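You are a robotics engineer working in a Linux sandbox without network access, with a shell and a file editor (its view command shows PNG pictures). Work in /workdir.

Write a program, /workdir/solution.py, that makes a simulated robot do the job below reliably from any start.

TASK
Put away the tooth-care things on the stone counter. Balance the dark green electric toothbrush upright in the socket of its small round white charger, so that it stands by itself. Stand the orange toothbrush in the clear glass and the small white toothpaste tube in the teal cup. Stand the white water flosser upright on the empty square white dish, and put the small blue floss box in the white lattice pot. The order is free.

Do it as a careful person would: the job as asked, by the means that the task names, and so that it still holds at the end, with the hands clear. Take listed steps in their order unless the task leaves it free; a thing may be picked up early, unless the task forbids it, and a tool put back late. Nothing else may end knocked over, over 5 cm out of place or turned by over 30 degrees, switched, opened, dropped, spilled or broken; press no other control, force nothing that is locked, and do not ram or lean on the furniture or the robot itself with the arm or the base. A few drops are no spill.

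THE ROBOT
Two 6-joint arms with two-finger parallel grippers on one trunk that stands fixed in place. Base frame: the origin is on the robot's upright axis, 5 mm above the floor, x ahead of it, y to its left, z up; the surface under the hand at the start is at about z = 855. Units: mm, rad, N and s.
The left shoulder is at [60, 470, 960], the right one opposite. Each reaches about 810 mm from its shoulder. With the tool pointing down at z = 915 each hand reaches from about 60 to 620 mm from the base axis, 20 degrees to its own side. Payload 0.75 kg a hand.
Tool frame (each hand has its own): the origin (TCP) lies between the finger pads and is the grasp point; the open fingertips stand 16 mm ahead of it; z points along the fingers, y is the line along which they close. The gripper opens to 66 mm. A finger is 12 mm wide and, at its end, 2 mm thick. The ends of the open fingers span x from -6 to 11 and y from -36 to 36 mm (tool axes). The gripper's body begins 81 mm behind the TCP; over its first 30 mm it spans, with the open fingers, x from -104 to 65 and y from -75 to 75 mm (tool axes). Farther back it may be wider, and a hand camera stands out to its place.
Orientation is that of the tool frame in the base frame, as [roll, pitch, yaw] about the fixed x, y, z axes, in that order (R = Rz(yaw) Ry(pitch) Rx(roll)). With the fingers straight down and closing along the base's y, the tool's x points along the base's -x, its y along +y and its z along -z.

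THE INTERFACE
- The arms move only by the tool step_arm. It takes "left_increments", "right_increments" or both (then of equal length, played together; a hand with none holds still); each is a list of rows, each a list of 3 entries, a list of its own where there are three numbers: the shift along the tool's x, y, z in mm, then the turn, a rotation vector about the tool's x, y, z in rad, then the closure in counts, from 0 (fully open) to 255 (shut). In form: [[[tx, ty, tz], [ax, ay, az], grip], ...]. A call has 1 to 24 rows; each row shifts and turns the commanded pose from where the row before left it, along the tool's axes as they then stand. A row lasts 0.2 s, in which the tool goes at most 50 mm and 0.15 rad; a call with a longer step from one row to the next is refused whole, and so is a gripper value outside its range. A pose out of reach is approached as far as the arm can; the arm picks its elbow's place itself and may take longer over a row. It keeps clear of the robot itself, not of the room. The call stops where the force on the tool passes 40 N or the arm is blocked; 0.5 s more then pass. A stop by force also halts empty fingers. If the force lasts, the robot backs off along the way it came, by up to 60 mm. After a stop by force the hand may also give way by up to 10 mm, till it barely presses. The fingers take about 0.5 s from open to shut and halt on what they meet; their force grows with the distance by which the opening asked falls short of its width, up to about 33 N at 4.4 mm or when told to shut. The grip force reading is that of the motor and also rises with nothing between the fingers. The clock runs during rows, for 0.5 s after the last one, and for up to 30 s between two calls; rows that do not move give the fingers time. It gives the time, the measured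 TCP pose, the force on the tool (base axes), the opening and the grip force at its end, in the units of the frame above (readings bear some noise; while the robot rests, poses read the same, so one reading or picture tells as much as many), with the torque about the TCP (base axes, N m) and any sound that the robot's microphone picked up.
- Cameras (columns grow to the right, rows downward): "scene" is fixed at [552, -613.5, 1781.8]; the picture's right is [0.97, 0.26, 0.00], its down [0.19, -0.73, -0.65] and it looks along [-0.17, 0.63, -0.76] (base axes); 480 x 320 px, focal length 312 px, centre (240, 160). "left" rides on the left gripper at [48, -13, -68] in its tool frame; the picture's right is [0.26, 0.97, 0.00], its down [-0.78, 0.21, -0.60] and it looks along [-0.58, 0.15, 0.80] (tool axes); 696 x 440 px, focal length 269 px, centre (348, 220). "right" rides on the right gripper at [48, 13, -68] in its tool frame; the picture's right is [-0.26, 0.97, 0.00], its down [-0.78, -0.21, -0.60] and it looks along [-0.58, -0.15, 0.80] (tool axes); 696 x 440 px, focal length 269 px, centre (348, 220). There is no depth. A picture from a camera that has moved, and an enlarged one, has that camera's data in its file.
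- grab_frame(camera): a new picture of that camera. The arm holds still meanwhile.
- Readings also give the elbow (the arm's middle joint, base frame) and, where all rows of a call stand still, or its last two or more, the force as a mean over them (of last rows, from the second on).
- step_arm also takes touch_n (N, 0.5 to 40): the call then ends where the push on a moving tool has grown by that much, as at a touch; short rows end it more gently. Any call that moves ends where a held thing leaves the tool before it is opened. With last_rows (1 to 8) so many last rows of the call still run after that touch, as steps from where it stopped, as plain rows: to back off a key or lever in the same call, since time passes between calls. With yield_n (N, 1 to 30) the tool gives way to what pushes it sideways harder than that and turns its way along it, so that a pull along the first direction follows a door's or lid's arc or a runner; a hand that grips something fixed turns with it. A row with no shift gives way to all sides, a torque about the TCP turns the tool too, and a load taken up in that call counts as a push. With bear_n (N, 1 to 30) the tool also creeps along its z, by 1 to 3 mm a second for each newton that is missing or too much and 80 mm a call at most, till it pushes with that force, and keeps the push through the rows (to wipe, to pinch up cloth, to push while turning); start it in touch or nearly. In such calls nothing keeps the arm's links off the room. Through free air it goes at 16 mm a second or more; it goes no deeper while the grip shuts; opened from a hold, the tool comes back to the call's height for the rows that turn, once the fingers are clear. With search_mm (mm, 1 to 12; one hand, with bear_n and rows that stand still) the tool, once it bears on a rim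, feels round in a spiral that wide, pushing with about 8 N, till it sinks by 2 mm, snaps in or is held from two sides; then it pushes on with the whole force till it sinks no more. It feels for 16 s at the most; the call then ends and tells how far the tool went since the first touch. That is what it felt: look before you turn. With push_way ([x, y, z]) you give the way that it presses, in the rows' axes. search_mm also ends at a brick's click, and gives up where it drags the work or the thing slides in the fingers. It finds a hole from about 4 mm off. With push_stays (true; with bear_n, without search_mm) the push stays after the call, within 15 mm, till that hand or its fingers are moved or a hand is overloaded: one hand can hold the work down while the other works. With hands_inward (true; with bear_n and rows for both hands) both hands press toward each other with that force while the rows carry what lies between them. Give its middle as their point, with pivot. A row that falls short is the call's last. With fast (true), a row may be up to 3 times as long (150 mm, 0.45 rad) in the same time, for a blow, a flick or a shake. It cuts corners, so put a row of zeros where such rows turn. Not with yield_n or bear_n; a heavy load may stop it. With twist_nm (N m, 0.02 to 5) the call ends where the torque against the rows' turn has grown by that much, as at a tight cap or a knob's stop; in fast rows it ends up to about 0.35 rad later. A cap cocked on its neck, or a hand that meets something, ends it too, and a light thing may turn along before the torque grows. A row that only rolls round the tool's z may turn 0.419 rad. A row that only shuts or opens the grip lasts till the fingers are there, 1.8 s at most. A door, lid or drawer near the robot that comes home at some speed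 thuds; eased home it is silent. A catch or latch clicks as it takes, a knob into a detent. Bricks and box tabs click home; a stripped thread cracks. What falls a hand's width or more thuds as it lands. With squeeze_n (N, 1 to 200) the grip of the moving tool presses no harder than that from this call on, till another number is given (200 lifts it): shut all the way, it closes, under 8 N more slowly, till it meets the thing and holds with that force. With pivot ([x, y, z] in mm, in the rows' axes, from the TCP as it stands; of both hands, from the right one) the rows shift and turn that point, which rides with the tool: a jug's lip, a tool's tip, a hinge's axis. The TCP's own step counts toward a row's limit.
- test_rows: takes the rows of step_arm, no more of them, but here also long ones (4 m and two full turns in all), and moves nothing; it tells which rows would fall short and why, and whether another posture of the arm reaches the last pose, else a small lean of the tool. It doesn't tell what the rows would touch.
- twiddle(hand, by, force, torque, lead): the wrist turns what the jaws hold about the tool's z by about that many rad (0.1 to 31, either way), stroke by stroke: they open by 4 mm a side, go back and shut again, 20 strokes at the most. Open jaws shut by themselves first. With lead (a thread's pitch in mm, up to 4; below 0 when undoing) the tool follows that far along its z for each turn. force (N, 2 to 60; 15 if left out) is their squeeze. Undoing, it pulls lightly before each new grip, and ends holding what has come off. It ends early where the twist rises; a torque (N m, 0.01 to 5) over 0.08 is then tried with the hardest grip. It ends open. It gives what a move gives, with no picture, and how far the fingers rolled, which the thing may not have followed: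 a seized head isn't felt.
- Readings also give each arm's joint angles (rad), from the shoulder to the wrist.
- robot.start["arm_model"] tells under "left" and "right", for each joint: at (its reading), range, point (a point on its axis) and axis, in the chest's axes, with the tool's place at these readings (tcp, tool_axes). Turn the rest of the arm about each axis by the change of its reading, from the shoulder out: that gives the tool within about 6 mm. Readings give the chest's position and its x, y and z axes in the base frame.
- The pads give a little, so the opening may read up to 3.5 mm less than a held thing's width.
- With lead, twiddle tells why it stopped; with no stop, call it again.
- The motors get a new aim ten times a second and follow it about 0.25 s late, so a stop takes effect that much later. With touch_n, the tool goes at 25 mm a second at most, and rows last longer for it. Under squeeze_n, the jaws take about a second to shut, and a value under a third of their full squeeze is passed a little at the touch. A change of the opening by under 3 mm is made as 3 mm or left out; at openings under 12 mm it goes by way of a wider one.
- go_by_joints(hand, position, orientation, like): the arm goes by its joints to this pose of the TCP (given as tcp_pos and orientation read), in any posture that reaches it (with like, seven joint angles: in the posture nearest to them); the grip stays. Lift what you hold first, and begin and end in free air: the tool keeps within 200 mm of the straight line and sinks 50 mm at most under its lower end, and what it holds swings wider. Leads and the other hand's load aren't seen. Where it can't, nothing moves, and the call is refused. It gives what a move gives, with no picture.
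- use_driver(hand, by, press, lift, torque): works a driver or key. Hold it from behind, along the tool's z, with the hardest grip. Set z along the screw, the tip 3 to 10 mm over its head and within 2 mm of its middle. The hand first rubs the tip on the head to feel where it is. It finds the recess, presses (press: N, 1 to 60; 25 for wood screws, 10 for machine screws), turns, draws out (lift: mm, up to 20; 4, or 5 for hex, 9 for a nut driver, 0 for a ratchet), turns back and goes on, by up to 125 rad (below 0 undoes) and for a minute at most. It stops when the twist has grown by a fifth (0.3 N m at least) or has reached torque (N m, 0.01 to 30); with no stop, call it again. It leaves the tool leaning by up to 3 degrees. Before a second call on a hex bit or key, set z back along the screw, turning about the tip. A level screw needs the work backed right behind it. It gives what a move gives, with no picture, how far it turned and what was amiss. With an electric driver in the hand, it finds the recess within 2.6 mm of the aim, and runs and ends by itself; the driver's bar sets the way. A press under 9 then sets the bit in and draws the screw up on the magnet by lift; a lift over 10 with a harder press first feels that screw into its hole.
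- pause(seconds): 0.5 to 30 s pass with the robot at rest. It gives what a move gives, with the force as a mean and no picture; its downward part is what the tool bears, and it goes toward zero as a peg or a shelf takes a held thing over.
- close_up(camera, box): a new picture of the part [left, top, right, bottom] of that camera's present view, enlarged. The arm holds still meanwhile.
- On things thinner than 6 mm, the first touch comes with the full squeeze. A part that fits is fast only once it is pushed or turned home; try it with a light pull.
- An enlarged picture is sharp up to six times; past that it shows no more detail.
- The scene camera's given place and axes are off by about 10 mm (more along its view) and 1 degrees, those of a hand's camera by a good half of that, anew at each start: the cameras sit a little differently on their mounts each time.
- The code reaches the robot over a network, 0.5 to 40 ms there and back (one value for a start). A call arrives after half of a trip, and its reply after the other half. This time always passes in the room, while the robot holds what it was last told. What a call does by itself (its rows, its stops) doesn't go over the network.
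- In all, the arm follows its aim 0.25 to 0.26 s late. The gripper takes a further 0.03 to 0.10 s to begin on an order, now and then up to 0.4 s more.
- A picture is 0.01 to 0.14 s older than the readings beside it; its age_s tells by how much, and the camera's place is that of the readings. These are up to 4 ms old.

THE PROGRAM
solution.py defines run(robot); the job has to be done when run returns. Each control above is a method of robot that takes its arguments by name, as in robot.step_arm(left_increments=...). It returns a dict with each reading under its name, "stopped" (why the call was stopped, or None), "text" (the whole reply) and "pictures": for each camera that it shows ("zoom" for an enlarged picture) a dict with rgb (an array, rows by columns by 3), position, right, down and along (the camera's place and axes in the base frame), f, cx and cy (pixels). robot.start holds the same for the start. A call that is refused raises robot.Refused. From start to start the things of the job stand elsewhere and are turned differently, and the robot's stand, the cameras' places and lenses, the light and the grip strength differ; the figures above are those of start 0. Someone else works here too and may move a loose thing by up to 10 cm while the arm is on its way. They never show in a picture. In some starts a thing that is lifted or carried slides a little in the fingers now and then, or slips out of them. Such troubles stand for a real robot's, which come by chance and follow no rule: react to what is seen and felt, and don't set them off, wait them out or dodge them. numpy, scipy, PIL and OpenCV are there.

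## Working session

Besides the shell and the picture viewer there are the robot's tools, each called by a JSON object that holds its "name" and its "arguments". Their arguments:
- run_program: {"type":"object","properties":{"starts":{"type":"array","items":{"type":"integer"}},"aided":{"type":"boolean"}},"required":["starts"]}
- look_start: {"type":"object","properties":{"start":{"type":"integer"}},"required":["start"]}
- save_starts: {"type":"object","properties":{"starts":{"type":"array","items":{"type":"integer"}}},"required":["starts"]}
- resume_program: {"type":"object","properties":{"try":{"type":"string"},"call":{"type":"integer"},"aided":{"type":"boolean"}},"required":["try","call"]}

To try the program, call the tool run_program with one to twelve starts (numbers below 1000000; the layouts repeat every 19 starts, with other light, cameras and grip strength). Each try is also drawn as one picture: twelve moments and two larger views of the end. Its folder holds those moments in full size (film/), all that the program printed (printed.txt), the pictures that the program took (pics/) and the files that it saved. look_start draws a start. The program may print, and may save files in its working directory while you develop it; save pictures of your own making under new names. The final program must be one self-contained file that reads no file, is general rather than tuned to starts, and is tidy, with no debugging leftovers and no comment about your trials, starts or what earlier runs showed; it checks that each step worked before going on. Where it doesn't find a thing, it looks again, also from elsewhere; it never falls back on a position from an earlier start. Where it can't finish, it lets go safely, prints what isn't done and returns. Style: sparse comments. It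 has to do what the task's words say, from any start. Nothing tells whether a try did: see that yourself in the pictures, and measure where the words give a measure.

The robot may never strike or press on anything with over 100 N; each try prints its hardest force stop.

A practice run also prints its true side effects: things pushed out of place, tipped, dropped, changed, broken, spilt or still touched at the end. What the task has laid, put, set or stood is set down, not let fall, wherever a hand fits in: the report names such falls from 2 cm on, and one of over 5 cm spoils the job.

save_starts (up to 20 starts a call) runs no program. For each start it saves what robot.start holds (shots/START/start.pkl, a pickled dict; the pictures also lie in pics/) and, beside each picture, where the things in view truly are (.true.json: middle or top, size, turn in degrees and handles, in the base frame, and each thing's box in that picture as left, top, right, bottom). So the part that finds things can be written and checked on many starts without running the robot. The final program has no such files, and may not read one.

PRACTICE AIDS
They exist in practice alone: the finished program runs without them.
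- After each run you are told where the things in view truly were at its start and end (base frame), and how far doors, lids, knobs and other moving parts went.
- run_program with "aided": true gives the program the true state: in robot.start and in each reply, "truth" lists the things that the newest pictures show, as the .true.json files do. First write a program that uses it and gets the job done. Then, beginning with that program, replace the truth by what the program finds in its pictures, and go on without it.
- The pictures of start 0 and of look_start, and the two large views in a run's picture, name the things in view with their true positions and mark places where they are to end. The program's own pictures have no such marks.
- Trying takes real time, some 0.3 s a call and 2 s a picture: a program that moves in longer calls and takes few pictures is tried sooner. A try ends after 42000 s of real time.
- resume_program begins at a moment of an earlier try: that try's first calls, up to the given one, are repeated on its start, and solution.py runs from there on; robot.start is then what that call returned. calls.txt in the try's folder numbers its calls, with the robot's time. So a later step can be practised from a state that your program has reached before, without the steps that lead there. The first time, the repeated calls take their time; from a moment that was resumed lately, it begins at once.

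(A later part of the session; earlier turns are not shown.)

```bash
cd /workdir && cat src/a_geometry.py src/b_arm.py src/c_stone.py
```

```text
"""Puts away the tooth-care things on the stone counter.

The pattern of the stone serves as a map that gives every picture's true viewpoint and calibrates both arms.
Things are found and followed by fitting their shapes to several pictures. Units: mm, rad, N.
"""
import collections
import contextlib
import copy
import functools
import itertools

import cv2
import numpy as np
from scipy.ndimage import map_coordinates
from scipy.optimize import least_squares
from scipy.sparse.csgraph import dijkstra
from scipy.spatial import ConvexHull
from scipy.spatial.transform import Rotation

inv, norm, rad = np.linalg.inv, np.linalg.norm, np.radians
UP = np.array([0., 0., 1.])


# ---------------------------------------------------------------- geometry

def turn(vector):
    return cv2.Rodrigues(np.asarray(vector, float))[0]


def turns(vectors):
    return Rotation.from_rotvec(vectors).as_matrix()


def turn_vector(R):
    return Rotation.from_matrix(R).as_rotvec()


def about(axis, angle):
    R = np.zeros(np.shape(angle) + (3, 3))
    i, j = (axis + 1) % 3, (axis + 2) % 3
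    R[..., axis, axis] = 1
    R[..., i, i] = R[..., j, j] = np.cos(angle)
    R[..., j, i] = np.sin(angle)
    R[..., i, j] = -R[..., j, i]
    return R


rot_x, rot_y, rot_z = (functools.partial(about, axis) for axis in range(3))


def frame(R=np.eye(3), p=(0, 0, 0)):
    T = np.zeros(np.broadcast_shapes(R.shape[:-2], np.shape(p)[:-1]) + (4, 4))
    T[..., :3, :3], T[..., :3, 3], T[..., 3, 3] = R, p, 1
    return T


def shifted(T, by):
    return frame(p=by) @ T


def backed(T, by):
    return T @ frame(p=-by * UP)


def nudged(T, step):
    return T @ frame(turn(step[:3]), step[3:6])


def apply(T, points):
    return np.asarray(points, float) @ T[..., :3, :3].swapaxes(-1, -2) + (T[:3, 3] if T.ndim == 2 else T[..., None, :3, 3])


def unit(v):
    return v / (norm(v, axis=-1, keepdims=True) + 1e-12)


def apart(A, B):
    return norm(A[:3, 3] - B[:3, 3]), np.arccos(np.clip(((A[:3, :3] * B[:3, :3]).sum() - 1) / 2, -1, 1))


def differ(A, B, mm, angle):
    return np.greater(apart(A, B), (mm, angle)).any()


def between(A, B, mm, angle):
    distance, swing = apart(A, B)
    n = int(max(distance / mm, swing / angle)) + 1
    w = turn_vector(A[:3, :3].T @ B[:3, :3])
    return [frame(A[:3, :3] @ turn(w * s), A[:3, 3] * (1 - s) + B[:3, 3] * s) for s in np.arange(1, n + 1) / n]


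def pointing(yaw, pitch, roll=0.):
    return rot_z(yaw) @ rot_y(np.pi / 2 + pitch) @ rot_z(roll)


def bearing(v):
    return np.arctan2(v[..., 1], v[..., 0])


def lean(T):
    return np.arccos(np.clip(T[..., 2, 2], -1, 1))


def grid(*axes):
    return np.stack(np.meshgrid(*axes, indexing='ij'), -1).astype(float)


def combinations(*axes):
    return grid(*axes).reshape(-1, len(axes)).T


def blur(a, sigma):
    return cv2.GaussianBlur(a, (0, 0), sigma)


# ---------------------------------------------------------------- convex parts

def rings(*levels, at=(0, 0), sides=24):
    """Level ellipses, each given as (z, radius) or (z, x radius, y radius)."""
    a = np.linspace(0, 2 * np.pi, sides, endpoint=False)
    return np.concatenate([np.c_[at[0] + r[0] * np.cos(a), at[1] + r[-1] * np.sin(a), np.full(sides, z)]
                           for z, *r in levels])


def block(xs, ys, zs, rounding=0.):
    corners = np.array(list(itertools.product(*[(a + rounding, b - rounding) for a, b in (xs, ys, zs)])))
    return swollen(corners, rounding) if rounding else corners


def swollen(points, radius):
    ball = unit(np.array([d for d in itertools.product((-1., 0, 1), repeat=3) if any(d)]))
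    return (np.asarray(points, float)[:, None] + radius * ball).reshape(-1, 3)


def planes_of(points):
    return np.unique(ConvexHull(points).equations.round(4), axis=0)


def outside_by(planes, points):
    return (points @ planes[:, :3].T + planes[:, 3]).max(-1)


def stretch_inside(planes, starts, end):
    """For each line from a start to `end`, the fractions at which it enters and leaves a convex body."""
    height = starts @ planes[:, :3].T + planes[:, 3]
    rate = (end - starts) @ planes[:, :3].T + 1e-9
    t = -height / rate
    return np.where(rate < 0, t, 0).max(1).clip(0), np.where(rate > 0, t, 1).min(1).clip(max=1)


class Part:
    def __init__(self, points, colour=None, cavity=None, rims=(), clear=False):
        self.points, self.colour, self.rims, self.clear = points, colour, rims, clear
        self.planes = planes_of(points)
        self.cavity = None if cavity is None else planes_of(cavity)
        self.middle = (points.min(0) + points.max(0)) / 2
        self.radius = norm(points - self.middle, axis=1).max()

    def distance(self, points, hollow=True):
        d = outside_by(self.planes, points)
        return np.maximum(d, -outside_by(self.cavity, points)) if hollow and self.cavity is not None else d

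    def hides(self, points, eye):
        a, b = stretch_inside(self.planes + [0, 0, 0, .4], points, eye)
        if self.cavity is None:
            return b > a
        c, d = stretch_inside(self.cavity - [0, 0, 0, .4], points, eye)
        return (b > a) & ((c > a) | (d < b))


# ---------------------------------------------------------------- arm model

UPPER_ARM, FOREARM, HAND, ELBOW_BEND = 305.85, 300., 199.8, 0.196
FULL_OPENING, SHUT = 66., 2.3
STRETCHED = .92  # with a straighter elbow, the friction of the joints reads like a blow
FINGER = [(16, 1, 9, 0, 1.5), (0, -6, 13, 0, 8), (-20, -15, 19, 2, 17), (-40, -24, 25, 4, 25),
          (-57, -28, 30, 5, 27), (-75, -21, 22, 5, 27)]
HAND_BLOCKS = [((-22, 28), (-76, 76), (-103, -72)), ((-38, 35), (-32, 32), (-215, -95)),
               ((-105, -52), (-23, 23), (-128, -81)), ((-70, -30), (-20, 20), (-125, -100)),
               ((30, 66), (-28, 28), (-95, -58))]


def finger(side):
    return np.array([[x, side * y, z] for z, x0, x1, y0, y1 in FINGER for x in (x0, x1) for y in (y0, y1)], float)


FINGER_PARTS = {side: Part(swollen(finger(side), 1.5)) for side in (-1, 1)}
HAND_PARTS = [Part(block(*extent)) for extent in HAND_BLOCKS]
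LINK_PART = Part(rings((-35, 36), (335, 36), sides=8))


class Arm:
    """Kinematics in true joint angles; the motors read these less `offset`."""
    SPREAD = np.r_[rad([1., 1, 1, 3, 3, 3]), rad([.4] * 3), 6, 6, 15, .003, .008, 1e-4, 2, 2, 2]

    def __init__(self, name, start):
        self.name = name
        self.side = 1 if name == 'left' else -1
        model = start['arm_model'][name]
        self.shoulder = np.add(model['point'][1], start['chest position'])
        self.low, self.high = np.delete(model['range'], 2, 0).T
        self.errors = np.zeros(18)  # joint offsets, camera mount, base
        self.update(start)
        self.mount = inv(self.reading(self.motors)) @ camera_frame(start['pictures'][name])
        self.closure = self.load = 0
        self.assume_at_rest()

    def assume_at_rest(self):
        self.aim = self.target = self.motors
        self.command, self.aligned = self.reading(self.aim), False
        self.drag = np.zeros(6)  # the way that each joint last went, from -1 to 1
        self.trim = np.zeros((2, 6))  # what it was found to lack, going back and going forward

    def aim_at(self, target):
        """The motor angles to ask for, so that the joints get to `target` against friction and weight."""
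        self.drag = np.clip(self.drag + (target - self.target) / .001, -1, 1)
        self.trim = self.trim * np.exp(-np.abs(target - self.target).max() / .7)
        self.target = target
        heights = apply(self.reading(target + np.eye(7, 6, -1) / 1000), [-HAND * UP, 0 * UP])[..., 2]
        wrist_levers, tool_levers = (heights[1:] - heights[0]).T
        weight = wrist_levers * [0, 42, 35, 0, 0, 0] + tool_levers * np.add([0, 7, -8, 38, 25, 0], self.load)
        friction = np.array([3, 6 + .6 * abs(weight[1]), 8, 3, 3.7, 3])
        self.aim = target + (weight + friction * self.drag) / 1000 + (self.trim * [1 - self.drag, 1 + self.drag]).sum(0) / 2
        return self.aim

    def rows_to(self, target):
        for T in between(self.command, self.reading(self.aim_at(target)), 49, .148):
            step = inv(self.command) @ T
            shift, spin = step[:3, 3].round(1), turn_vector(step[:3, :3]).round(4)  # as the robot rounds them
            self.command = self.command @ frame(turn(spin), shift)
            yield [shift.tolist(), spin.tolist(), self.closure]

    def update(self, reply):
        T = frame(Rotation.from_euler('xyz', reply[self.name + '_orientation']).as_matrix(),
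                  reply[self.name + '_tcp_pos'])
        angles = np.delete(reply[self.name + '_joint angles'], 2)

        def misfit(q):
            D = inv(T) @ self.reading(q)
            return np.r_[D[:3, 3] / .1, D[[2, 0, 1], [1, 2, 0]] / 4e-4, (q - angles) / 1e-3]
        self.motors = least_squares(misfit, angles, method='lm').x
        self.opening = reply[self.name + '_grip_width']
        self.force = np.array(reply[self.name + '_ft_force'])

    @property
    def offset(self):
        return self.errors[:6]

    @property
    def q(self):
        return self.motors + self.offset

    @property
    def pose(self):
        return self.tool(self.q)

    def shortfall(self, point=(0, 0, 0)):
        return apply(self.tool(self.target + self.offset), point) - apply(self.pose, point)

    def base(self, errors=None):
        return nudged(frame(p=self.shoulder), (self.errors if errors is None else errors)[12:])

    def links(self, q, base):
        """Frames of the upper arm, the forearm and the tool, for one posture or many."""
        a, b, c, d, e, f = np.moveaxis(q, -1, 0)
        waist = base @ frame(rot_z(-self.side * a))
        upper = waist @ frame(rot_y(b + ELBOW_BEND))
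        fore = upper @ frame(rot_y(c - ELBOW_BEND), UPPER_ARM * UP)
        wrist = fore @ frame(rot_z(-self.side * d) @ rot_y(e) @ rot_z(-self.side * f), FOREARM * UP)
        return upper, fore, wrist @ frame(p=HAND * UP)

    def tool(self, q):
        return self.links(q, self.base())[2]

    def reading(self, motors):
        return self.links(motors, frame(p=self.shoulder))[2]

    def camera(self, motors, errors):
        return nudged(self.links(motors + errors[:6], self.base(errors))[2] @ self.mount, errors[6:12])

    def posture(self, T):
        """The joint angles for one tool pose or many, and how far they keep from the limits (rad)."""
        T = inv(self.base()) @ T
        w = T[..., :3, 3] - T[..., :3, 2] * HAND
        c = ((w * w).sum(-1) - UPPER_ARM ** 2 - FOREARM ** 2) / (2 * UPPER_ARM * FOREARM)
        bend = np.arccos(np.clip(c, -1, 1))
        lift = (np.arctan2(norm(w[..., :2], axis=-1), w[..., 2])
                - np.arctan2(FOREARM * np.sin(bend), UPPER_ARM + FOREARM * np.cos(bend)))
        M = rot_y(-lift - bend) @ rot_z(-bearing(w)) @ T[..., :3, :3]
        q = np.stack([-self.side * bearing(w), lift - ELBOW_BEND, bend + ELBOW_BEND, -self.side * bearing(M[..., 2]),
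                      np.arccos(np.clip(M[..., 2, 2], -1, 1)), -self.side * np.arctan2(M[..., 2, 1], -M[..., 2, 0])], -1)
        spare = (np.minimum(q - self.low, self.high - q) - np.abs(self.offset)).min(-1) - .04
        return q, np.minimum(spare, np.minimum(bend, q[..., 4]) - .18)

    def looking(self, place, target, roll=0.):
        """The tool pose at `place` that has `target` in the free part of the hand camera's view."""
        d = unit(target - place)
        return frame(pointing(bearing(d), -np.arcsin(d[..., 2]), roll) @ rot_y(rad(10)), place)

    def solids(self, q=None):
        upper, fore, tool = self.links(self.q if q is None else q, self.base())
        return ([(LINK_PART, upper), (LINK_PART, fore)] + [(part, tool) for part in HAND_PARTS]
                + [(part, tool @ frame(p=[0, side * self.opening / 2, 0])) for side, part in FINGER_PARTS.items()])


# ---------------------------------------------------------------- pictures and the map of the stone

def camera_frame(picture):
    u, _, v = np.linalg.svd(np.stack([picture['right'], picture['down'], picture['along']], 1))
    return frame(u @ v, picture['position'])


# Hue in degrees and a trapezium of strengths, both of the log chroma less the stone's.
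COLOURS = {'white': (127, (.02, .14, .38, .52)), 'green': (171, (.1, .2, .5, .7)), 'teal': (172, (.25, .45, 3, 4)),
           'blue': (131, (.38, .58, 3, 4)), 'orange': (-58, (.17, .35, 3, 4))}


def chroma(rgb):
    logs = np.log(rgb.astype(np.float32) + 8)
    return logs[..., ::2] - logs[..., 1:2]


def edge_tensor(rgb):
    smooth = blur(rgb.astype(np.float32), .9)
    layers = np.dstack([1.5 * chroma(smooth), .7 * np.log(smooth.mean(2) + 8)])
    dx, dy = (cv2.Scharr(layers, -1, *d, scale=1 / 32) for d in ((1, 0), (0, 1)))
    xx, yy, xy = (dx * dx).sum(2), (dy * dy).sum(2), (dx * dy).sum(2)
    return np.dstack([xx - yy, 2 * xy, xx + yy])


def sample(image, pixels):
    pixels = pixels.astype(np.float32)
    return cv2.remap(image, pixels.reshape(len(pixels), -1, 2), None, cv2.INTER_LINEAR).reshape(
        pixels.shape[:-1] + image.shape[2:])


class View:
    unchanged = None  # the pixels that show what they showed at the start

    def __init__(self, picture, arms, arm=None):
        self.rgb = np.asarray(picture['rgb'])
        self.f = picture['f']
        self.centre = np.array([picture['cx'], picture['cy']]) - .5
        self.T = arm.camera(arm.motors, arm.errors) if arm else camera_frame(picture)
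        self.arm = arm
        self.states = {a: copy.copy(a) for a in arms}
        self.motors = arm.motors if arm else None
        self.tint = np.zeros(2)

    def robot(self):
        for arm, state in self.states.items():
            state.errors = arm.errors
        solids = [solid for arm, state in self.states.items() if arm is not self.arm for solid in state.solids()]
        if self.arm:
            correction = self.T @ inv(self.arm.camera(self.motors, self.arm.errors))
            solids += [(part, correction @ T) for part, T in self.states[self.arm].solids()[-2:]]
        return solids

    @property
    def size(self):
        return np.array(self.rgb.shape[1::-1])

    def depth(self, points):
        return (points - self.T[:3, 3]) @ self.T[:3, 2]

    def project(self, points, T=None):
        T = self.T if T is None else T
        p = (points - T[:3, 3]) @ T[:3, :3]
        return p[..., :2] / np.maximum(p[..., 2:], 1.) * self.f + self.centre

    def cast(self, pixels, z, T=None):
        T = self.T if T is None else T
        rays = np.c_[(pixels - self.centre) / self.f, np.ones(len(pixels))] @ T[:3, :3].T
        return T[:3, 3] + rays * ((z - T[2, 3]) / rays[:, 2:])

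    def from_above(self, image, z, corner, shape, cell):
        """`image` laid onto the level plane at z; rows run along x and columns along y."""
        K = np.array([[self.f, 0, self.centre[0]], [0, self.f, self.centre[1]], [0, 0, 1]])
        H = K @ self.T[:3, :3].T @ np.c_[[0, cell, 0], [cell, 0, 0], np.r_[corner, z] - self.T[:3, 3]]
        flat = cv2.warpPerspective(image, H, (int(shape[1]), int(shape[0])),
                                   flags=cv2.INTER_LINEAR | cv2.WARP_INVERSE_MAP)
        i, j = np.ogrid[:shape[0], :shape[1]]
        flat[H[2, 0] * j + H[2, 1] * i + H[2, 2] < 20] = 0
        return flat

    def shows(self, points, border=2):
        u = self.project(points)
        return (self.depth(points) > 15) & (u > border).all(-1) & (u < self.size - 1 - border).all(-1)

    def cut(self, points, margin, cell, faint=1e-5):
        """The part of the view around `points`, at no less than `cell` mm a pixel."""
        scale = max(self.depth(points).mean(), 30) / self.f
        u = self.project(points)
        low = np.clip(u.min(0) - margin / scale, 0, self.size - 16).astype(int)
        high = np.clip(u.max(0) + margin / scale, low + 16, self.size).astype(int)
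        k = int(np.clip(round(cell / scale), 1, (high - low).min() // 8))
        count = (high - low) // k
        part = copy.copy(self)
        part.robot = self.robot
        part.rgb = cv2.resize(self.rgb[low[1]:low[1] + k * count[1], low[0]:low[0] + k * count[0]].astype(np.float32),
                              tuple(count.tolist()), interpolation=cv2.INTER_AREA)
        part.f, part.centre = self.f / k, (self.centre - low + .5) / k - .5
        part.edges = edge_tensor(part.rgb)
        part.noise = 5 * np.percentile(part.edges[..., 2], 25) + faint
        return part

    def evidence(self, colour):
        hue, strengths = COLOURS[colour]
        c = chroma(self.rgb) - self.tint.astype(np.float32)
        along, across = np.moveaxis(c @ rot_z(rad(hue))[:2, :2].astype(np.float32), -1, 0)
        e = np.interp(along, strengths, (0, 1, 1, 0)) * np.clip(2 - np.abs(across) / (.03 + .2 * np.abs(along)), 0, 1)
        return (e * (self.rgb[..., 1] > (70 if colour == 'white' else 12))).astype(np.float32)

    def unblocked(self, solids=()):
        mask = np.ones(self.rgb.shape[:2], np.float32)
        for part, T in [*self.robot, *solids]:
            points = apply(T, part.points)
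            if (self.depth(points) > 8).sum() > 2:
                outline = cv2.convexHull(self.project(points[self.depth(points) > 8]).astype(np.int32))
                cv2.fillConvexPoly(mask, outline, 0)
        return mask

    def smooth_stone(self):
        c = blur(self.rgb.astype(np.float32), 1.)
        logs = np.log(c + 8)
        steep = np.hypot(cv2.Sobel(logs, -1, 1, 0), cv2.Sobel(logs, -1, 0, 1)).max(2) > .26
        r, g, b = cv2.split(c)
        warm = (r > .97 * g) & (g > .95 * b) & (r > 1.1 * b) & (r > 60)
        return cv2.erode((warm & ~steep).astype(np.uint8), np.ones((5, 5), np.uint8))


def match_patches(pattern, mask, wanted, wanted_mask, half, reach, step, least):
    """Rows of (row, column, shift along rows, shift along columns) of the patches found again in `wanted`."""
    side = 2 * half
    usable = (cv2.blur(mask, (side, side)) > .6) & (cv2.blur(wanted_mask, (side, side)) > .35)
    padded = np.pad(wanted, reach)
    energy = cv2.boxFilter(padded * padded, -1, (side, side), normalize=False)
    found = []
    for i, j in np.argwhere(usable[half:-half:step, half:-half:step]) * step + half:
        patch = pattern[i - half:i + half, j - half:j + half]
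        own = (patch * patch).sum()
        c = cv2.matchTemplate(padded[i - half:i + half + 2 * reach, j - half:j + half + 2 * reach], patch, cv2.TM_CCORR)
        c /= np.sqrt(np.maximum(energy[i:i + 2 * reach + 1, j:j + 2 * reach + 1], .3 * own) * own) + 1e-6
        y, x = np.unravel_index(c.argmax(), c.shape)
        if c[y, x] > least and 0 < min(x, y) and max(x, y) < 2 * reach:
            found.append([i - .5, j - .5, y - reach + peak_shift(*c[y - 1:y + 2, x]),
                          x - reach + peak_shift(*c[y, x - 1:x + 2])])
    return np.reshape(found, (-1, 4))


def peak_shift(before, at, after):
    return .5 * (before - after) / (before - 2 * at + after - 1e-9)


class Stone:
    """The counter top's height and its pattern, at 1 mm a cell."""
    CORNER, SHAPE = np.array([240., -900.]), (720, 1800)

    def __init__(self, z, views):
        self.z = z
        total, weight = np.zeros((2, *self.SHAPE), np.float32)
        for view in views:
            pattern, mask = self.pattern_in(view)
            share = 1 if view.arm else 3
            total += share * pattern
            weight += share * mask
        self.pattern = total / (weight + .5)
        self.mask = (weight > 0).astype(np.float32)

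    def pattern_in(self, view):
        if not hasattr(view, 'stone'):
            view.stone = cv2.merge([np.log(view.rgb.astype(np.float32) + 8).mean(2),
                                    view.smooth_stone().astype(np.float32)])
        grey, mask = cv2.split(view.from_above(view.stone, self.z, self.CORNER, self.SHAPE, 1))
        x, y, h = (view.T[:3, 3] - np.r_[self.CORNER, self.z])
        i, j = np.ogrid[:self.SHAPE[0], :self.SHAPE[1]]
        sharp = (i - x) ** 2 + (j - y) ** 2 + h * h < 6 * view.f * h
        mask = ((mask > .99) & sharp).astype(np.float32)
        fine, wide = (blur(grey * mask, s) / (blur(mask, s) + 1e-6) for s in (1.2, 5))
        return np.tanh((fine - wide) * mask / .025), mask

    def pairs(self, view, coarse):
        """Pixels of `view` and the points of the map that they show."""
        layers = [*self.pattern_in(view), self.pattern, self.mask]
        if coarse:
            layers = [np.ascontiguousarray(blur(a, 1.5)[::2, ::2]) for a in layers]
            found = 2 * match_patches(*layers, half=17, reach=45, step=9, least=.4)
        else:
            found = match_patches(*layers, half=17, reach=9, step=14, least=.5)
        if len(found) < 10:
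            return None
        seen, true = found[:, :2] + self.CORNER, found[:, :2] + found[:, 2:] + self.CORNER
        agree = cv2.findHomography(seen, true, cv2.RANSAC, 4. if coarse else 1.2, maxIters=4000)[1].ravel() > 0
        if agree.sum() < (16 if coarse else 10):
            return None
        level = np.full(agree.sum(), self.z)
        return view.project(np.c_[seen[agree], level]), np.c_[true[agree], level]

    def locate(self, view, stages=(False,), mm=3., angle=.01):
        """Corrects view.T by the pattern and returns the matches, or None."""
        expected = view.T
        spread = np.repeat([angle, mm], 3)
        for coarse in stages:
            found = self.pairs(view, coarse)
            if found is None:
                view.T = expected
                return None
            pixels, points = found
            fit = least_squares(lambda x: np.r_[(view.project(points, nudged(expected, x * spread)) - pixels).ravel(), x],
                                np.zeros(6), loss='soft_l1', f_scale=2. if coarse else 1.)
            view.T = nudged(expected, fit.x * spread)
        if np.abs(fit.x).max() > 4 or np.median(np.abs(fit.fun[:-6])) > 1:
            view.T = expected
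            return None
        return found


def calibrate(overview, nominal, z, arms, views):
    """Finds the scene camera's pose, the counter's height and the arms' errors together."""
    spread = np.r_[rad([1.] * 3), 10, 10, 20, 30, Arm.SPREAD, Arm.SPREAD]
    x, matches, stone = np.zeros(len(spread)), {}, Stone(z, [overview])

    def errors_of(x, arm):
        return (x * spread)[7:].reshape(2, -1)[arms.index(arm)]

    def misfit(x):
        scene, level, rows = nudged(nominal, (x * spread)[:6]), z + x[6] * spread[6], [x]
        for arm in arms:
            own = [view for view in matches if view.arm is arm]
            cameras = arm.camera(np.reshape([view.motors for view in own], (-1, 6)), errors_of(x, arm))
            for view, T in zip(own, cameras):
                here, there = matches[view]
                rows.append((view.project(overview.cast(there, level, scene), T) - here).ravel())
        return np.concatenate(rows)

    for _ in range(2):
        for view in views:
            sure = sum(v.arm is view.arm for v in matches) >= 4 and x.any()
            found = stone.locate(view) if sure else None
            found = found or stone.locate(view, (True, False, False), 25., .08)
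            matches.pop(view, None)
            if found:
                some = np.linspace(0, len(found[0]) - 1, min(len(found[0]), 100)).astype(int)
                matches[view] = found[0][some], overview.project(found[1][some])
        x = least_squares(misfit, x, loss='soft_l1', f_scale=5., max_nfev=15).x
        x = least_squares(misfit, x, loss='cauchy', f_scale=2., max_nfev=15).x
        overview.T = nudged(nominal, (x * spread)[:6])
        stone = Stone(z + x[6] * spread[6], [overview])
        for view in views:
            view.T = view.arm.camera(view.motors, errors_of(x, view.arm))
    for arm in arms:
        arm.errors = errors_of(x, arm)
    placed = [view for view in views if stone.locate(view)]
    return Stone(stone.z, [overview] + placed), placed
```

```bash
cd /workdir && cat src/d_things.py src/e_sight.py
```

```text
# ---------------------------------------------------------------- the things

UPRIGHT = np.eye(3)
ON_SIDE = rot_x(np.pi / 2), rot_x(-np.pi / 2)


TIP, PAD = np.array([2.5, 0, 10]), np.array([2.5, 0, 0])
ALL_ROUND = np.arange(0, 360, 15)


def tool_poses(points, pad, yaw, pitch, roll):
    R = pointing(rad(yaw), rad(pitch), rad(roll))
    return frame(R, points - R @ pad)


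class Thing:
    """A shape made of convex parts. Its origin is the middle of its foot, and z is up when it stands."""
    name = colour = None
    rests = (UPRIGHT,)
    symmetry = 1  # how many turns about z look alike; 0 for a round thing
    forms = (0,)
    size_spread = .015
    least_likeness = .3
    faint = 1e-5  # weaker edges cannot be its own
    bare = None  # points of a face on which nothing lies
    squeeze, load = 200., 0
    waists = ()  # where it is taken when it lies, as (x, z, width)
    control = None  # a part that the fingers must not press
    entry = (0,), (0,)  # heights above its goal, and how far it leans toward the arm at these
    leans = (0,)  # how it may come to rest in its holder
    shows_at = None  # for a thing that its holder hides, the height at which to look for it

    def __init__(self):
        self.pose, self.failed_grasps = None, []
        self.shape_as(self.forms[0], 1.)

    def shape_as(self, form, scale):
        self.form, self.scale = form, scale
        self.parts = list(self.shape())
        self.points = np.concatenate([part.points for part in self.parts])
        self.middle = (self.points.min(0) + self.points.max(0)) / 2
        self.radius = norm(self.points - self.middle, axis=1).max()
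        self.fields = {}

    def part(self, points, colour=None, cavity=None, rims=(), clear=False):
        s = self.scale
        return Part(s * points, colour, None if cavity is None else s * cavity, [s * rim for rim in rims], clear)

    def telling_parts(self, rest):
        return [part for part in self.parts if part.colour]

    @property
    def place(self):
        return apply(self.pose, self.middle)

    def resting(self, R, x, y, z):
        return frame(R, np.r_[[x, y] - (R @ self.middle)[:2], z - (self.points @ R[2]).min()])

    def settled(self, pose, z):
        """The nearest pose in which the thing rests on a level top at z."""
        up = max((pose[:3, :3] @ rest[2] for rest in self.rests), key=lambda up: up[2])
        R = turn(np.cross(up, UP)) @ pose[:3, :3]
        return frame(R, np.r_[pose[:2, 3], z - (self.points @ R[2]).min()])

    def grasps(self):
        """Tool poses in the thing's frame, the widths between the fingers, and costs."""
        if lean(self.pose) < .8 and self.rests[0] is UPRIGHT:
            return self.standing_grasps()
        down = np.degrees(bearing(-self.pose[2]))
        down = 90 * round(down / 90) if self.symmetry else down
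        k, yaw, pitch, roll = combinations(range(len(self.waists)), down + np.arange(-16, 17, 8), range(-56, 70, 8), (0, 180))
        x, z, widths = self.scale * np.array(self.waists)[k.astype(int)].T
        return tool_poses(np.c_[x, 0 * x, z], TIP - UP, yaw, pitch, roll), widths, ((pitch - 30) / 50) ** 2

    def goals(self):
        """Poses on a holder's floor, seen from the middle of that floor, and their costs."""
        yaw = np.arange(0, 360, 10)
        return frame(rot_z(rad(yaw))), 0. * yaw

    def distance(self, points, hollow=False):
        """Signed distances of points of the room, up to 30 mm; a holder counts as filled unless `hollow`."""
        low, high = self.points.min(0) - 30, self.points.max(0) + 30
        if hollow not in self.fields:
            cells = grid(*[np.arange(a, b + 2, 2) for a, b in zip(low, high)])
            self.fields[hollow] = np.array([np.min([part.distance(layer, hollow) for part in self.parts], 0)
                                            for layer in cells]).clip(max=30)
        local = apply(inv(self.pose), points)
        near = ((local > low) & (local < high)).all(-1)
        d = np.full(near.shape, 30.)
        d[near] = map_coordinates(self.fields[hollow], (local[near] - low).T / 2, order=1)
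        return d


class ElectricBrush(Thing):
    name, colour, symmetry = 'electric toothbrush', 'green', 0
    rests = (UPRIGHT, ON_SIDE[0])
    load, entry = 12, ((3, 10), (0, .15))
    waists = (0, 35, 27), (0, 65, 27), (0, 122, 25)
    control = Part(rings((89, 17), (102, 17)))

    def shape(self):
        yield self.part(rings((0, 13.8), (2, 14.1), (100, 13.6), (117, 12.6), (143, 9), (150, 4.5)), 'green')
        yield self.part(rings((148, 4.4), (221, 4), sides=12), 'white')

    def standing_grasps(self):
        yaw, pitch, roll = combinations(ALL_ROUND, range(10, 50, 5), (0, 180))
        return tool_poses(120 * self.scale * UP, PAD, yaw, pitch, roll), 26 + 0 * yaw, 0 * yaw


class OrangeBrush(Thing):
    name, colour = 'orange toothbrush', 'orange'
    rests = ON_SIDE
    leans, faint = (.5, .36), 1e-3
    waists = (0, 25, 9), (0, 45, 9), (0, 80, 9), (-.6, 105, 7), (-1.3, 118, 7), (-2, 130, 6)

    def shape(self):
        yield self.part(rings((0, 3.8), (48, 5.5), (97, 3.9), sides=12), 'orange')
        yield self.part(np.r_[rings((94, 3.9), sides=12), rings((154, 2.6), at=(-3.3, 0), sides=12)], 'orange')
        yield self.part(block((-5.4, -1.6), (-5, 5), (152, 180)), 'orange')
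        yield self.part(block((-1.6, 8.5), (-4, 4), (153.5, 178)), 'white')
        yield self.part(block((3.7, 5.4), (-3, 3), (56, 92)))

    def goals(self):
        toward, yaw = combinations(ALL_ROUND[::3], ALL_ROUND)
        way = rot_z(rad(toward))
        return frame(turns(way[..., 1] * .34) @ rot_z(rad(yaw)), 1.2 * UP - 7 * way[..., 0]), 0 * yaw


class Tube(Thing):
    name, colour, symmetry = 'toothpaste tube', 'white', 2
    rests = (UPRIGHT, rot_x(np.pi / 2 + .1))
    squeeze, shows_at, entry = 8., 98., ((20, 118), (0, .3))
    waists = (0, 28, 22), (0, 45, 24)

    def shape(self):
        yield self.part(np.r_[rings((12.5, 10.6)), block((-14, 14), (-.6, .6), (84, 86))], 'white')
        yield self.part(rings((0, 10.3), (12.5, 10.3)), 'teal')

    def covers(self, view, points):
        red, green, _ = sample(blur(view.rgb, 1.), view.project(points)).T
        return red - (np.median((red + 1) / (green + 2)) + .15) * green > 3

    def standing_grasps(self):
        yaw, pitch, roll = combinations(range(0, 360, 90), range(40, 91, 5), (0, 180))
        by_edges = yaw % 180 > 0
        points = np.where(by_edges, 76, 72)[:, None] * self.scale * UP
        return tool_poses(points, TIP, yaw, pitch, roll), np.where(by_edges, 27, 7), 1. * by_edges

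    def goals(self):
        yaw, x, y, z = combinations(ALL_ROUND, (-10, 0, 10), (-10, 0, 10), (0, 7, 14))
        return frame(rot_z(rad(yaw)), np.c_[x, y, z]), np.hypot(x, y) / 30 + z / 2


class Flosser(Thing):
    name, colour, load = 'water flosser', 'white', 11
    rests = (UPRIGHT, rot_y(rad(-18)) @ ON_SIDE[0], rot_y(rad(-18)) @ ON_SIDE[1])
    waists = (-27, 103, 30), (-27, 108, 30), (-27, 142, 30)
    control = Part(rings((-13, 7.5), (-8, 7.5), at=(125, 0), sides=12)[:, ::-1])

    def shape(self):
        yield self.part(block((-41.6, -11.6), (-16.4, 16.4), (0, 150), 6.5), 'white')
        yield self.part(rings((0, 28), (90.5, 29), at=(15, 0)), 'white', rims=[rings((90.5, 29), at=(15, 0))], clear=True)
        yield self.part(rings((149, 3), (212, 3), at=(-26.7, 0), sides=8))
        yield self.part(swollen([(-26.7, 0, 212), (-9.7, 0, 231.5)], 3))
        yield self.part(self.control.points, 'teal')

    def telling_parts(self, rest):
        return super().telling_parts(rest) if rest is UPRIGHT else self.parts[:1]

    def standing_grasps(self):
        yaw, pitch, roll = combinations((0, 180), range(5, 65, 5), (0, 180))
        return tool_poses(self.scale * np.array([-27, 0, 127]), PAD, yaw, pitch, roll), 33 + 0 * yaw, yaw / 360


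class FlossBox(Thing):
    name, colour, size_spread = 'floss box', 'blue', .06
    forms = tuple(rad([0, 11, 21]))
    shows_at = 20.

    def shape(self):
        hinge = frame(rot_y(-self.form), (-23, 0, 13.5))
        yield self.part(block((-23, 23), (-23, 23), (0, 13), 4), 'blue')
        yield self.part(apply(hinge, block((0, 46), (-23, 23), (.5, 4.5), 1.5)), 'blue')
        yield self.part(apply(hinge, block((45, 50), (-7, 7), (1.5, 4))), 'blue')

    def covers(self, view, points):
        return sample(view.evidence(self.colour), view.project(points))

    def standing_grasps(self):
        yaw, pitch, roll = combinations((0, 180), range(25, 91, 5), (0, 180))
        points = np.c_[-12 * np.cos(rad(yaw)), 0 * yaw, 6.5 + 0 * yaw]
        return tool_poses(self.scale * points, TIP + UP, yaw, pitch, roll), 46 * self.scale + 0 * yaw, 0 * yaw

    def goals(self):
        yaw, tilt, z = combinations(ALL_ROUND, range(-90, 91, 15), range(56, 82, 3))
        R = rot_z(rad(yaw)) @ rot_y(rad(tilt))
        return frame(R, z[:, None] * UP - R @ self.middle), (z - 72) / 3


class Cup(Thing):
    name, colour, symmetry = 'teal cup', 'teal', 0
    floor, rim, mouth = 4., 100., 33.

    def shape(self):
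        yield self.part(rings((0, 30), (100, 36)), self.colour, rings((4, 27), (200, 39.2)),
                        [rings((100, 36)), rings((100, 33)), rings((4, 27))], clear=self.colour == 'white')


class Glass(Cup):
    name, colour, least_likeness = 'glass', 'white', .13


class Pot(Thing):
    name, colour, symmetry, size_spread = 'lattice pot', 'white', 0, .05
    floor, rim, mouth = 4., 83., 36.

    def shape(self):
        yield self.part(rings((0, 40.6), (83, 41)), 'white', rings((4, 35.5), (200, 35.5)),
                        [rings((80, 41), (83, 41)), rings((81.5, 35.4))], clear=True)


class Charger(Thing):
    name, colour, symmetry = 'charger', 'white', 0
    floor, rim, mouth = 12., 27.5, 16.

    def shape(self):
        yield self.part(rings((0, 33), (8.5, 33), (12, 29.7)), 'white')
        yield self.part(rings((11, 21.7), (26, 21.7), (27.5, 18.5)), 'white', rings((12, 16), (90, 16)),
                        [rings((27.5, 16.3))])


class Dish(Thing):
    name, colour, symmetry = 'dish', 'white', 4
    floor, rim, mouth = 4., 8., 48.
    bare = combinations(range(-36, 37, 4), range(-36, 37, 4), [4]).T

    def shape(self):
        def outline(z, half):
            return np.concatenate([rings((z, 14), at=at) for at in itertools.product((14 - half, half - 14), repeat=2)])
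        yield self.part(np.r_[outline(0, 54), outline(8, 55)], 'white', np.r_[outline(3, 51), outline(90, 51)])


# ---------------------------------------------------------------- finding things in pictures

def in_sight(points, view, solids):
    seen, eye = view.shows(points), view.T[:3, 3]
    solids = [(part, T) for part, T in solids + view.robot if not part.clear]
    middles = np.array([T[:3, :3] @ part.middle + T[:3, 3] for part, T in solids]) - eye
    misses = (middles ** 2).sum(1) - (unit(points - eye) @ middles.T).max(0, initial=0) ** 2
    for (part, T), miss in zip(solids, misses):
        if miss < part.radius ** 2 and seen.any():
            seen[seen] = ~part.hides((points[seen] - T[:3, 3]) @ T[:3, :3], (eye - T[:3, 3]) @ T[:3, :3])
    return seen


def solids_of(things):
    return [(part, thing.pose) for thing in things if thing.pose is not None for part in thing.parts]


def contour(thing, pose, view, others, step=3.):
    """The visible edge points of a thing in its own frame, and their normals in the picture."""
    points, normals = [], []
    for corners in [c for part in thing.parts for c in (part.points, *part.rims)]:
        u = view.project(apply(pose, corners))
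        order = cv2.convexHull(u.astype(np.float32), returnPoints=False).ravel()
        order = np.r_[order, order[0]]
        sides = np.diff(u[order], axis=0)
        way = np.r_[0, np.cumsum(norm(sides, axis=1) + 1e-6)]
        length = way[-1] * abs(view.depth(apply(pose, corners)).mean()) / view.f
        at = np.linspace(0, way[-1], int(np.clip(length / step, 4, 150)), endpoint=False) + 1e-7
        points.append(np.stack([np.interp(at, way, c) for c in corners[order].T], 1))
        normals.append(unit(sides[np.searchsorted(way, at) - 1])[:, ::-1] * [1, -1])
    points, normals = np.concatenate(points), np.concatenate(normals)
    seen = in_sight(apply(pose, points), view, [(part, pose) for part in thing.parts] + solids_of(others))
    return points[seen], normals[seen], seen.mean()


def edge_strength(view, pixels, normals):
    """How much more the picture changes along the normals than across them, and the change in all."""
    a, b, total = np.moveaxis(sample(view.edges, pixels), -1, 0)
    x, y = np.moveaxis(normals, -1, 0)
    return a * (x * x - y * y) + b * 2 * x * y, total


def edge_match(view, pixels, normals):
    directed, total = edge_strength(view, pixels, normals)
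    return directed / (total + view.noise)


class Sighting:
    """Pictures of the place where a thing is thought to be."""

    def __init__(self, thing, pose, views, others, cell, margin=25., most=8):
        self.thing, self.others = thing, [o for o in others if o is not thing and o.pose is not None]
        points = apply(pose, thing.points)
        worth = [contour(thing, pose, v, self.others, 10.)[2] * min(v.f * cell / v.depth(points).mean(), 1) ** .5
                 if v.shows(points).any() and v.depth(points).min() > 5 else 0 for v in views]
        self.views = [views[k].cut(points, margin, cell, thing.faint)
                      for k in np.argsort(worth)[::-1][:most] if worth[k] > .04]

    def contours(self, pose, step=3.):
        found = [(view, *contour(self.thing, pose, view, self.others, step)) for view in self.views]
        return [c for c in found if len(c[1]) > 3]

    def best_move(self, pose, moves, reluctance=0.):
        """The best of some small rigid moves, as (score, pose); `reluctance` is the cost of each mm."""
        total, count = np.zeros(len(moves)), 10
        for view, points, normals, _ in self.contours(pose, 6. if len(moves) > 60 else 2.):
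            total += edge_match(view, view.project(apply(moves @ pose, points)), normals).sum(1)
            count += len(points)
        corners = self.thing.points[::7]
        scores = total / count - reluctance * norm(apply(moves @ pose - pose, corners), axis=-1).mean(1)
        return scores.max(), moves[scores.argmax()] @ pose

    def best_shift(self, pose, shifts, reluctance=0.):
        return self.best_move(pose, frame(p=shifts), reluctance)

    def fit(self, pose, spread, reaches=(5., 2.5, 1.5), about=None):
        """Draws the outline onto the nearest edges; `spread` is the freedom of turn, shift and size in frame `about`."""
        about = frame(p=apply(pose, self.thing.middle)) if about is None else about
        inner, x = inv(about) @ pose, np.zeros(7)

        def posed(x):
            return nudged(about, x * spread) @ inner @ np.diag(np.r_[[1 + x[6] * spread[6]] * 3, 1])

        for reach in reaches:
            marks = []
            for view, points, normals, _ in self.contours(nudged(about, x * spread) @ inner):
                placed = apply(posed(x), points)
                cell = view.depth(placed).mean() / view.f
                span = max(reach / cell, 1.8)
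                steps = np.linspace(-span, span, 31)
                pixels = view.project(placed)
                directed, _ = edge_strength(view, pixels[:, None] + normals[:, None] * steps[:, None], normals[:, None])
                mid = directed[:, 1:-1]
                peak = (mid > directed[:, :-2]) & (mid >= directed[:, 2:]) & (mid > .5 * view.noise)
                merit = peak * (mid.clip(0) / (mid.clip(0) + 6 * view.noise)) ** .5 * (1 - .6 * (steps[1:-1] / span) ** 2)
                i = np.flatnonzero(merit.max(1) > 0)
                j = merit[i].argmax(1) + 1
                offset = steps[j] + peak_shift(*(directed[i, j + d] for d in (-1, 0, 1))) * span / 15
                marks.append((view, points[i], normals[i], pixels[i] + normals[i] * offset[:, None],
                              cell / np.hypot(.2 * reach, .4 * cell), merit[i, j - 1]))
            if not marks:
                break

            def misfit(x):
                T = posed(x)
                return np.concatenate([((view.project(apply(T, points)) - edge) * normals).sum(1) * weight
                                       for view, points, normals, edge, weight, _ in marks])
            J = np.stack([misfit(x + d) - misfit(x) for d in .01 * np.eye(7)], 1) / .01
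            for _ in range(4):
                r = misfit(x)
                w = .3 * np.concatenate([m[5] for m in marks]) / (1 + r * r / 4)
                x = x - np.linalg.solve((J.T * w) @ J + np.eye(7), (J.T * w) @ r + x)
        return nudged(about, x * spread) @ inner, 1 + x[6] * spread[6]

    def support(self, pose):
        """How well the edges bear the pose out (0 to 1), and how many whole outlines are in sight."""
        edges, sight = [0.], 0.
        for view, points, normals, share in self.contours(pose):
            edges += edge_match(view, view.project(apply(pose, points)), normals).tolist()
            sight += share
        return np.mean(edges), sight

    def likeness(self, pose):
        """The support, lessened where little is in sight, the colours are wrong or a bare face is covered."""
        thing, colours, covered = self.thing, [0.], [0.]
        for view, points, _, _ in self.contours(pose):
            owner = np.argmin([part.distance(points) for part in thing.parts], 0)
            for k, part in enumerate(thing.parts):
                if part.colour and (owner == k).any():
                    inside = points[owner == k] + .4 * (part.middle - points[owner == k])
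                    colours += sample(view.evidence(part.colour), view.project(apply(pose, inside))).tolist()
            if thing.bare is not None:
                face = apply(pose, thing.bare)
                rough = sample(view.edges, view.project(face))[:, 2] > 4e-3
                covered += rough[in_sight(face, view, solids_of(self.others))].tolist()
        support, sight = self.support(pose)
        shares = 2 * sight, (5 if thing.colour == 'white' else 2.5) * np.mean(colours), 1.1 - 2 * np.mean(covered)
        return support * np.clip(shares, 0, 1).prod()


def level_shifts(reach, step):
    return combinations(*[np.arange(-reach, reach + 1, step)] * 2, [0]).T


def freedom(thing, pose, size=False):
    """The spread of a fit for a thing that rests on the counter."""
    standing = lean(pose) < .1
    tilt, rise = (1e-5, .3) if standing else (.06, 2.)
    yaw = 1e-5 if standing and not thing.symmetry else .15
    return np.array([tilt, tilt, yaw, 5, 5, rise, thing.size_spread if size else 1e-6])


class Area:
    """A box of the counter, cut into cells."""

    def __init__(self, z, low, high, cell):
        self.z, self.corner, self.cell = z, low, cell
        self.cells = grid(*(np.arange(a, b, cell) for a, b in zip(low, high)))
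        self.shape = self.cells.shape[:2]

    def flat(self, view, image, height):
        return view.from_above(image, self.z + height, self.corner, self.shape, self.cell)

    def sharpness(self, view):
        distance = np.hypot(norm(self.cells - view.T[:2, 3], axis=-1), view.T[2, 3] - self.z)
        return (np.minimum(1.3 * view.f / distance, 1) ** 2).astype(np.float32)


def rim_scores(thing, views, area):
    score = np.zeros(area.shape, np.float32)
    for rim in thing.parts[-1].rims:
        height, radius = rim[:, 2].max(), rim[:, 0].max()
        total, weight = np.zeros((*area.shape, 2), np.float32), np.zeros(area.shape, np.float32)
        for view in views:
            w = cv2.erode(area.flat(view, view.unblocked(), height), np.ones((7, 7))) * area.sharpness(view) ** 2
            if w.max() > .05:
                edges = edge_tensor(area.flat(view, view.rgb, height))
                total += edges[..., :2] * (w / (edges[..., 2] + 2e-4))[..., None]
                weight += w
        span = np.arange(-35, 36) * area.cell
        offsets = grid(span, span)[..., ::-1]
        ring = np.exp(-(norm(offsets, axis=-1) - radius) ** 2 / 4)
        for k, wave in enumerate((np.cos, np.sin)):
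            score += cv2.filter2D(total[..., k] / (weight + .5), -1, ring * wave(2 * bearing(offsets)) / ring.sum())
    return score, np.broadcast_to(UPRIGHT, (*area.shape, 3, 3))


def colour_scores(thing, rests, views, area):
    """How far the thing's colours stand out from their surroundings at each cell, and at which turn."""
    heights, reach = np.array([5, 14, 28, 48, 70, 95, 130, 180]), int((thing.radius + 50) / area.cell)
    votes, news = {}, 1
    if views[0].unchanged is not None:
        news = 1 - .85 * np.array([area.flat(views[0], views[0].unchanged, h) for h in heights])
    for colour in {part.colour for part in thing.parts} - {None}:
        total = np.zeros((len(heights), *area.shape, 2), np.float32)
        for view in views:
            free = view.unblocked()
            layers = blur(cv2.merge([view.evidence(colour) * free, free]), 1.)
            total += area.sharpness(view)[..., None] * np.array([area.flat(view, layers, h) for h in heights])
        votes[colour] = np.pad(news * total[..., 0] / (total[..., 1] + .05), [(0, 0)] + [(reach, reach)] * 2, 'edge')

    def mean_vote(colour, points):
        ij = (points[:, :2] / area.cell).round().astype(int) + reach
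        levels = np.abs(points[:, 2:] - heights).argmin(1)
        return sum(votes[colour][k, i:, j:][:area.shape[0], :area.shape[1]] for (i, j), k in zip(ij, levels)) / len(ij)

    cloud = np.random.default_rng(0).uniform(thing.points.min(0) - 25, thing.points.max(0) + 25, (20000, 3))
    around = cloud[np.abs(outside_by(planes_of(thing.points), cloud) - 18) < 6][:80]
    best, attitudes = np.zeros(area.shape), np.zeros((*area.shape, 3, 3))
    for rest in rests:
        alike, parts = thing.symmetry if rest is UPRIGHT else 1, thing.telling_parts(rest)
        inside = {c: cloud[np.min([p.distance(cloud) for p in parts if p.colour == c], 0) < 0][:40]
                  for c in {part.colour for part in parts}}
        for yaw in np.arange(0, 360 / alike, 20 if rest is UPRIGHT else 8) if alike else [0]:
            T = thing.resting(rot_z(rad(yaw)) @ rest, 0, 0, 0)
            beside = apply(T, around)
            beside = beside[(beside[:, 2] > -8) & (beside[:, 2] < apply(T, thing.points)[:, 2].max() + 8)]
            score = np.prod([(mean_vote(c, apply(T, inside[c])) - (.7 if c == 'white' else 1.5) * mean_vote(c, beside)
                              ).clip(0) + .01 for c in inside], 0)
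            attitudes[score > best] = T[:3, :3]
            best = np.maximum(best, score)
    return best, attitudes


def likely_poses(thing, rests, views, others, z, low, high):
    rimmed = thing.parts[-1].rims
    area = Area(z, low - thing.radius, high + thing.radius, 1.5 if rimmed else 4.)
    score, attitudes = rim_scores(thing, views, area) if rimmed else colour_scores(thing, rests, views, area)
    score[((area.cells < low) | (area.cells > high)).any(-1)] = -1
    for other in others:
        room = .35 * sum(np.ptp(t.points, axis=0).min() for t in (thing, other))
        score[norm(area.cells - other.place[:2], axis=-1) < room] = -1
    for _ in range(12 if thing.colour == 'white' else 5):
        at = np.unravel_index(score.argmax(), score.shape)
        if score[at] > 0:
            yield thing.resting(attitudes[at], *area.cells[at], z)
        score[norm(area.cells - area.cells[at], axis=-1) < 30] = -1


def search(thing, rests, views, others, z, low, high, measure=False, mistaken=None):
    """The likeliest resting pose within a box of the counter, as (likeness, pose, form, scale)."""
    others, rough = [o for o in others if o is not thing and o.pose is not None], []
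    for pose in likely_poses(thing, rests, views, others, z, low, high):
        sighting = Sighting(thing, pose, views, others, 1.5, 45.)
        yaws, shifts = np.arange(0, 360 / thing.symmetry, 15) if thing.symmetry else [0], level_shifts(18, 2)
        if lean(pose) > .1:
            yaws, shifts = range(-16, 17, 4), np.concatenate([level_shifts(15, 2.5) + z * UP for z in (0, 5, 10)])
        pivot = frame(p=apply(pose, thing.middle))
        _, pose = max((sighting.best_shift(pivot @ frame(rot_z(rad(yaw))) @ inv(pivot) @ pose, shifts) for yaw in yaws),
                      key=lambda found: found[0])
        if all(norm(o.place - apply(pose, thing.middle)) > 25 for o in others):
            likeness = sighting.likeness(pose)
            if not (mistaken and mistaken(thing, pose, likeness)):
                rough.append((likeness, pose))
    found, (form, scale) = [], (thing.form, thing.scale)
    for _, pose in sorted(rough, key=lambda r: -r[0])[:3]:
        sighting = Sighting(thing, pose, views, others, .8)
        for each in thing.forms if measure else [form]:
            for quarter in range(4 if len(thing.forms) > 1 else 1):
                fitted = pose @ frame(rot_z(quarter * np.pi / 2))
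                thing.shape_as(each, scale)
                for reaches in (5., 3.), (2., 1.5):
                    fitted, grown = sighting.fit(fitted, freedom(thing, pose, size=measure), reaches)
                    thing.shape_as(each, thing.scale * grown)
                oddity = ((thing.scale - 1) / (thing.size_spread + .03)) ** 2
                found.append((sighting.likeness(fitted) - .03 * oddity, fitted, each, thing.scale))
    thing.shape_as(form, scale)
    return max(found, key=lambda f: f[0], default=(0., None, form, scale))
```

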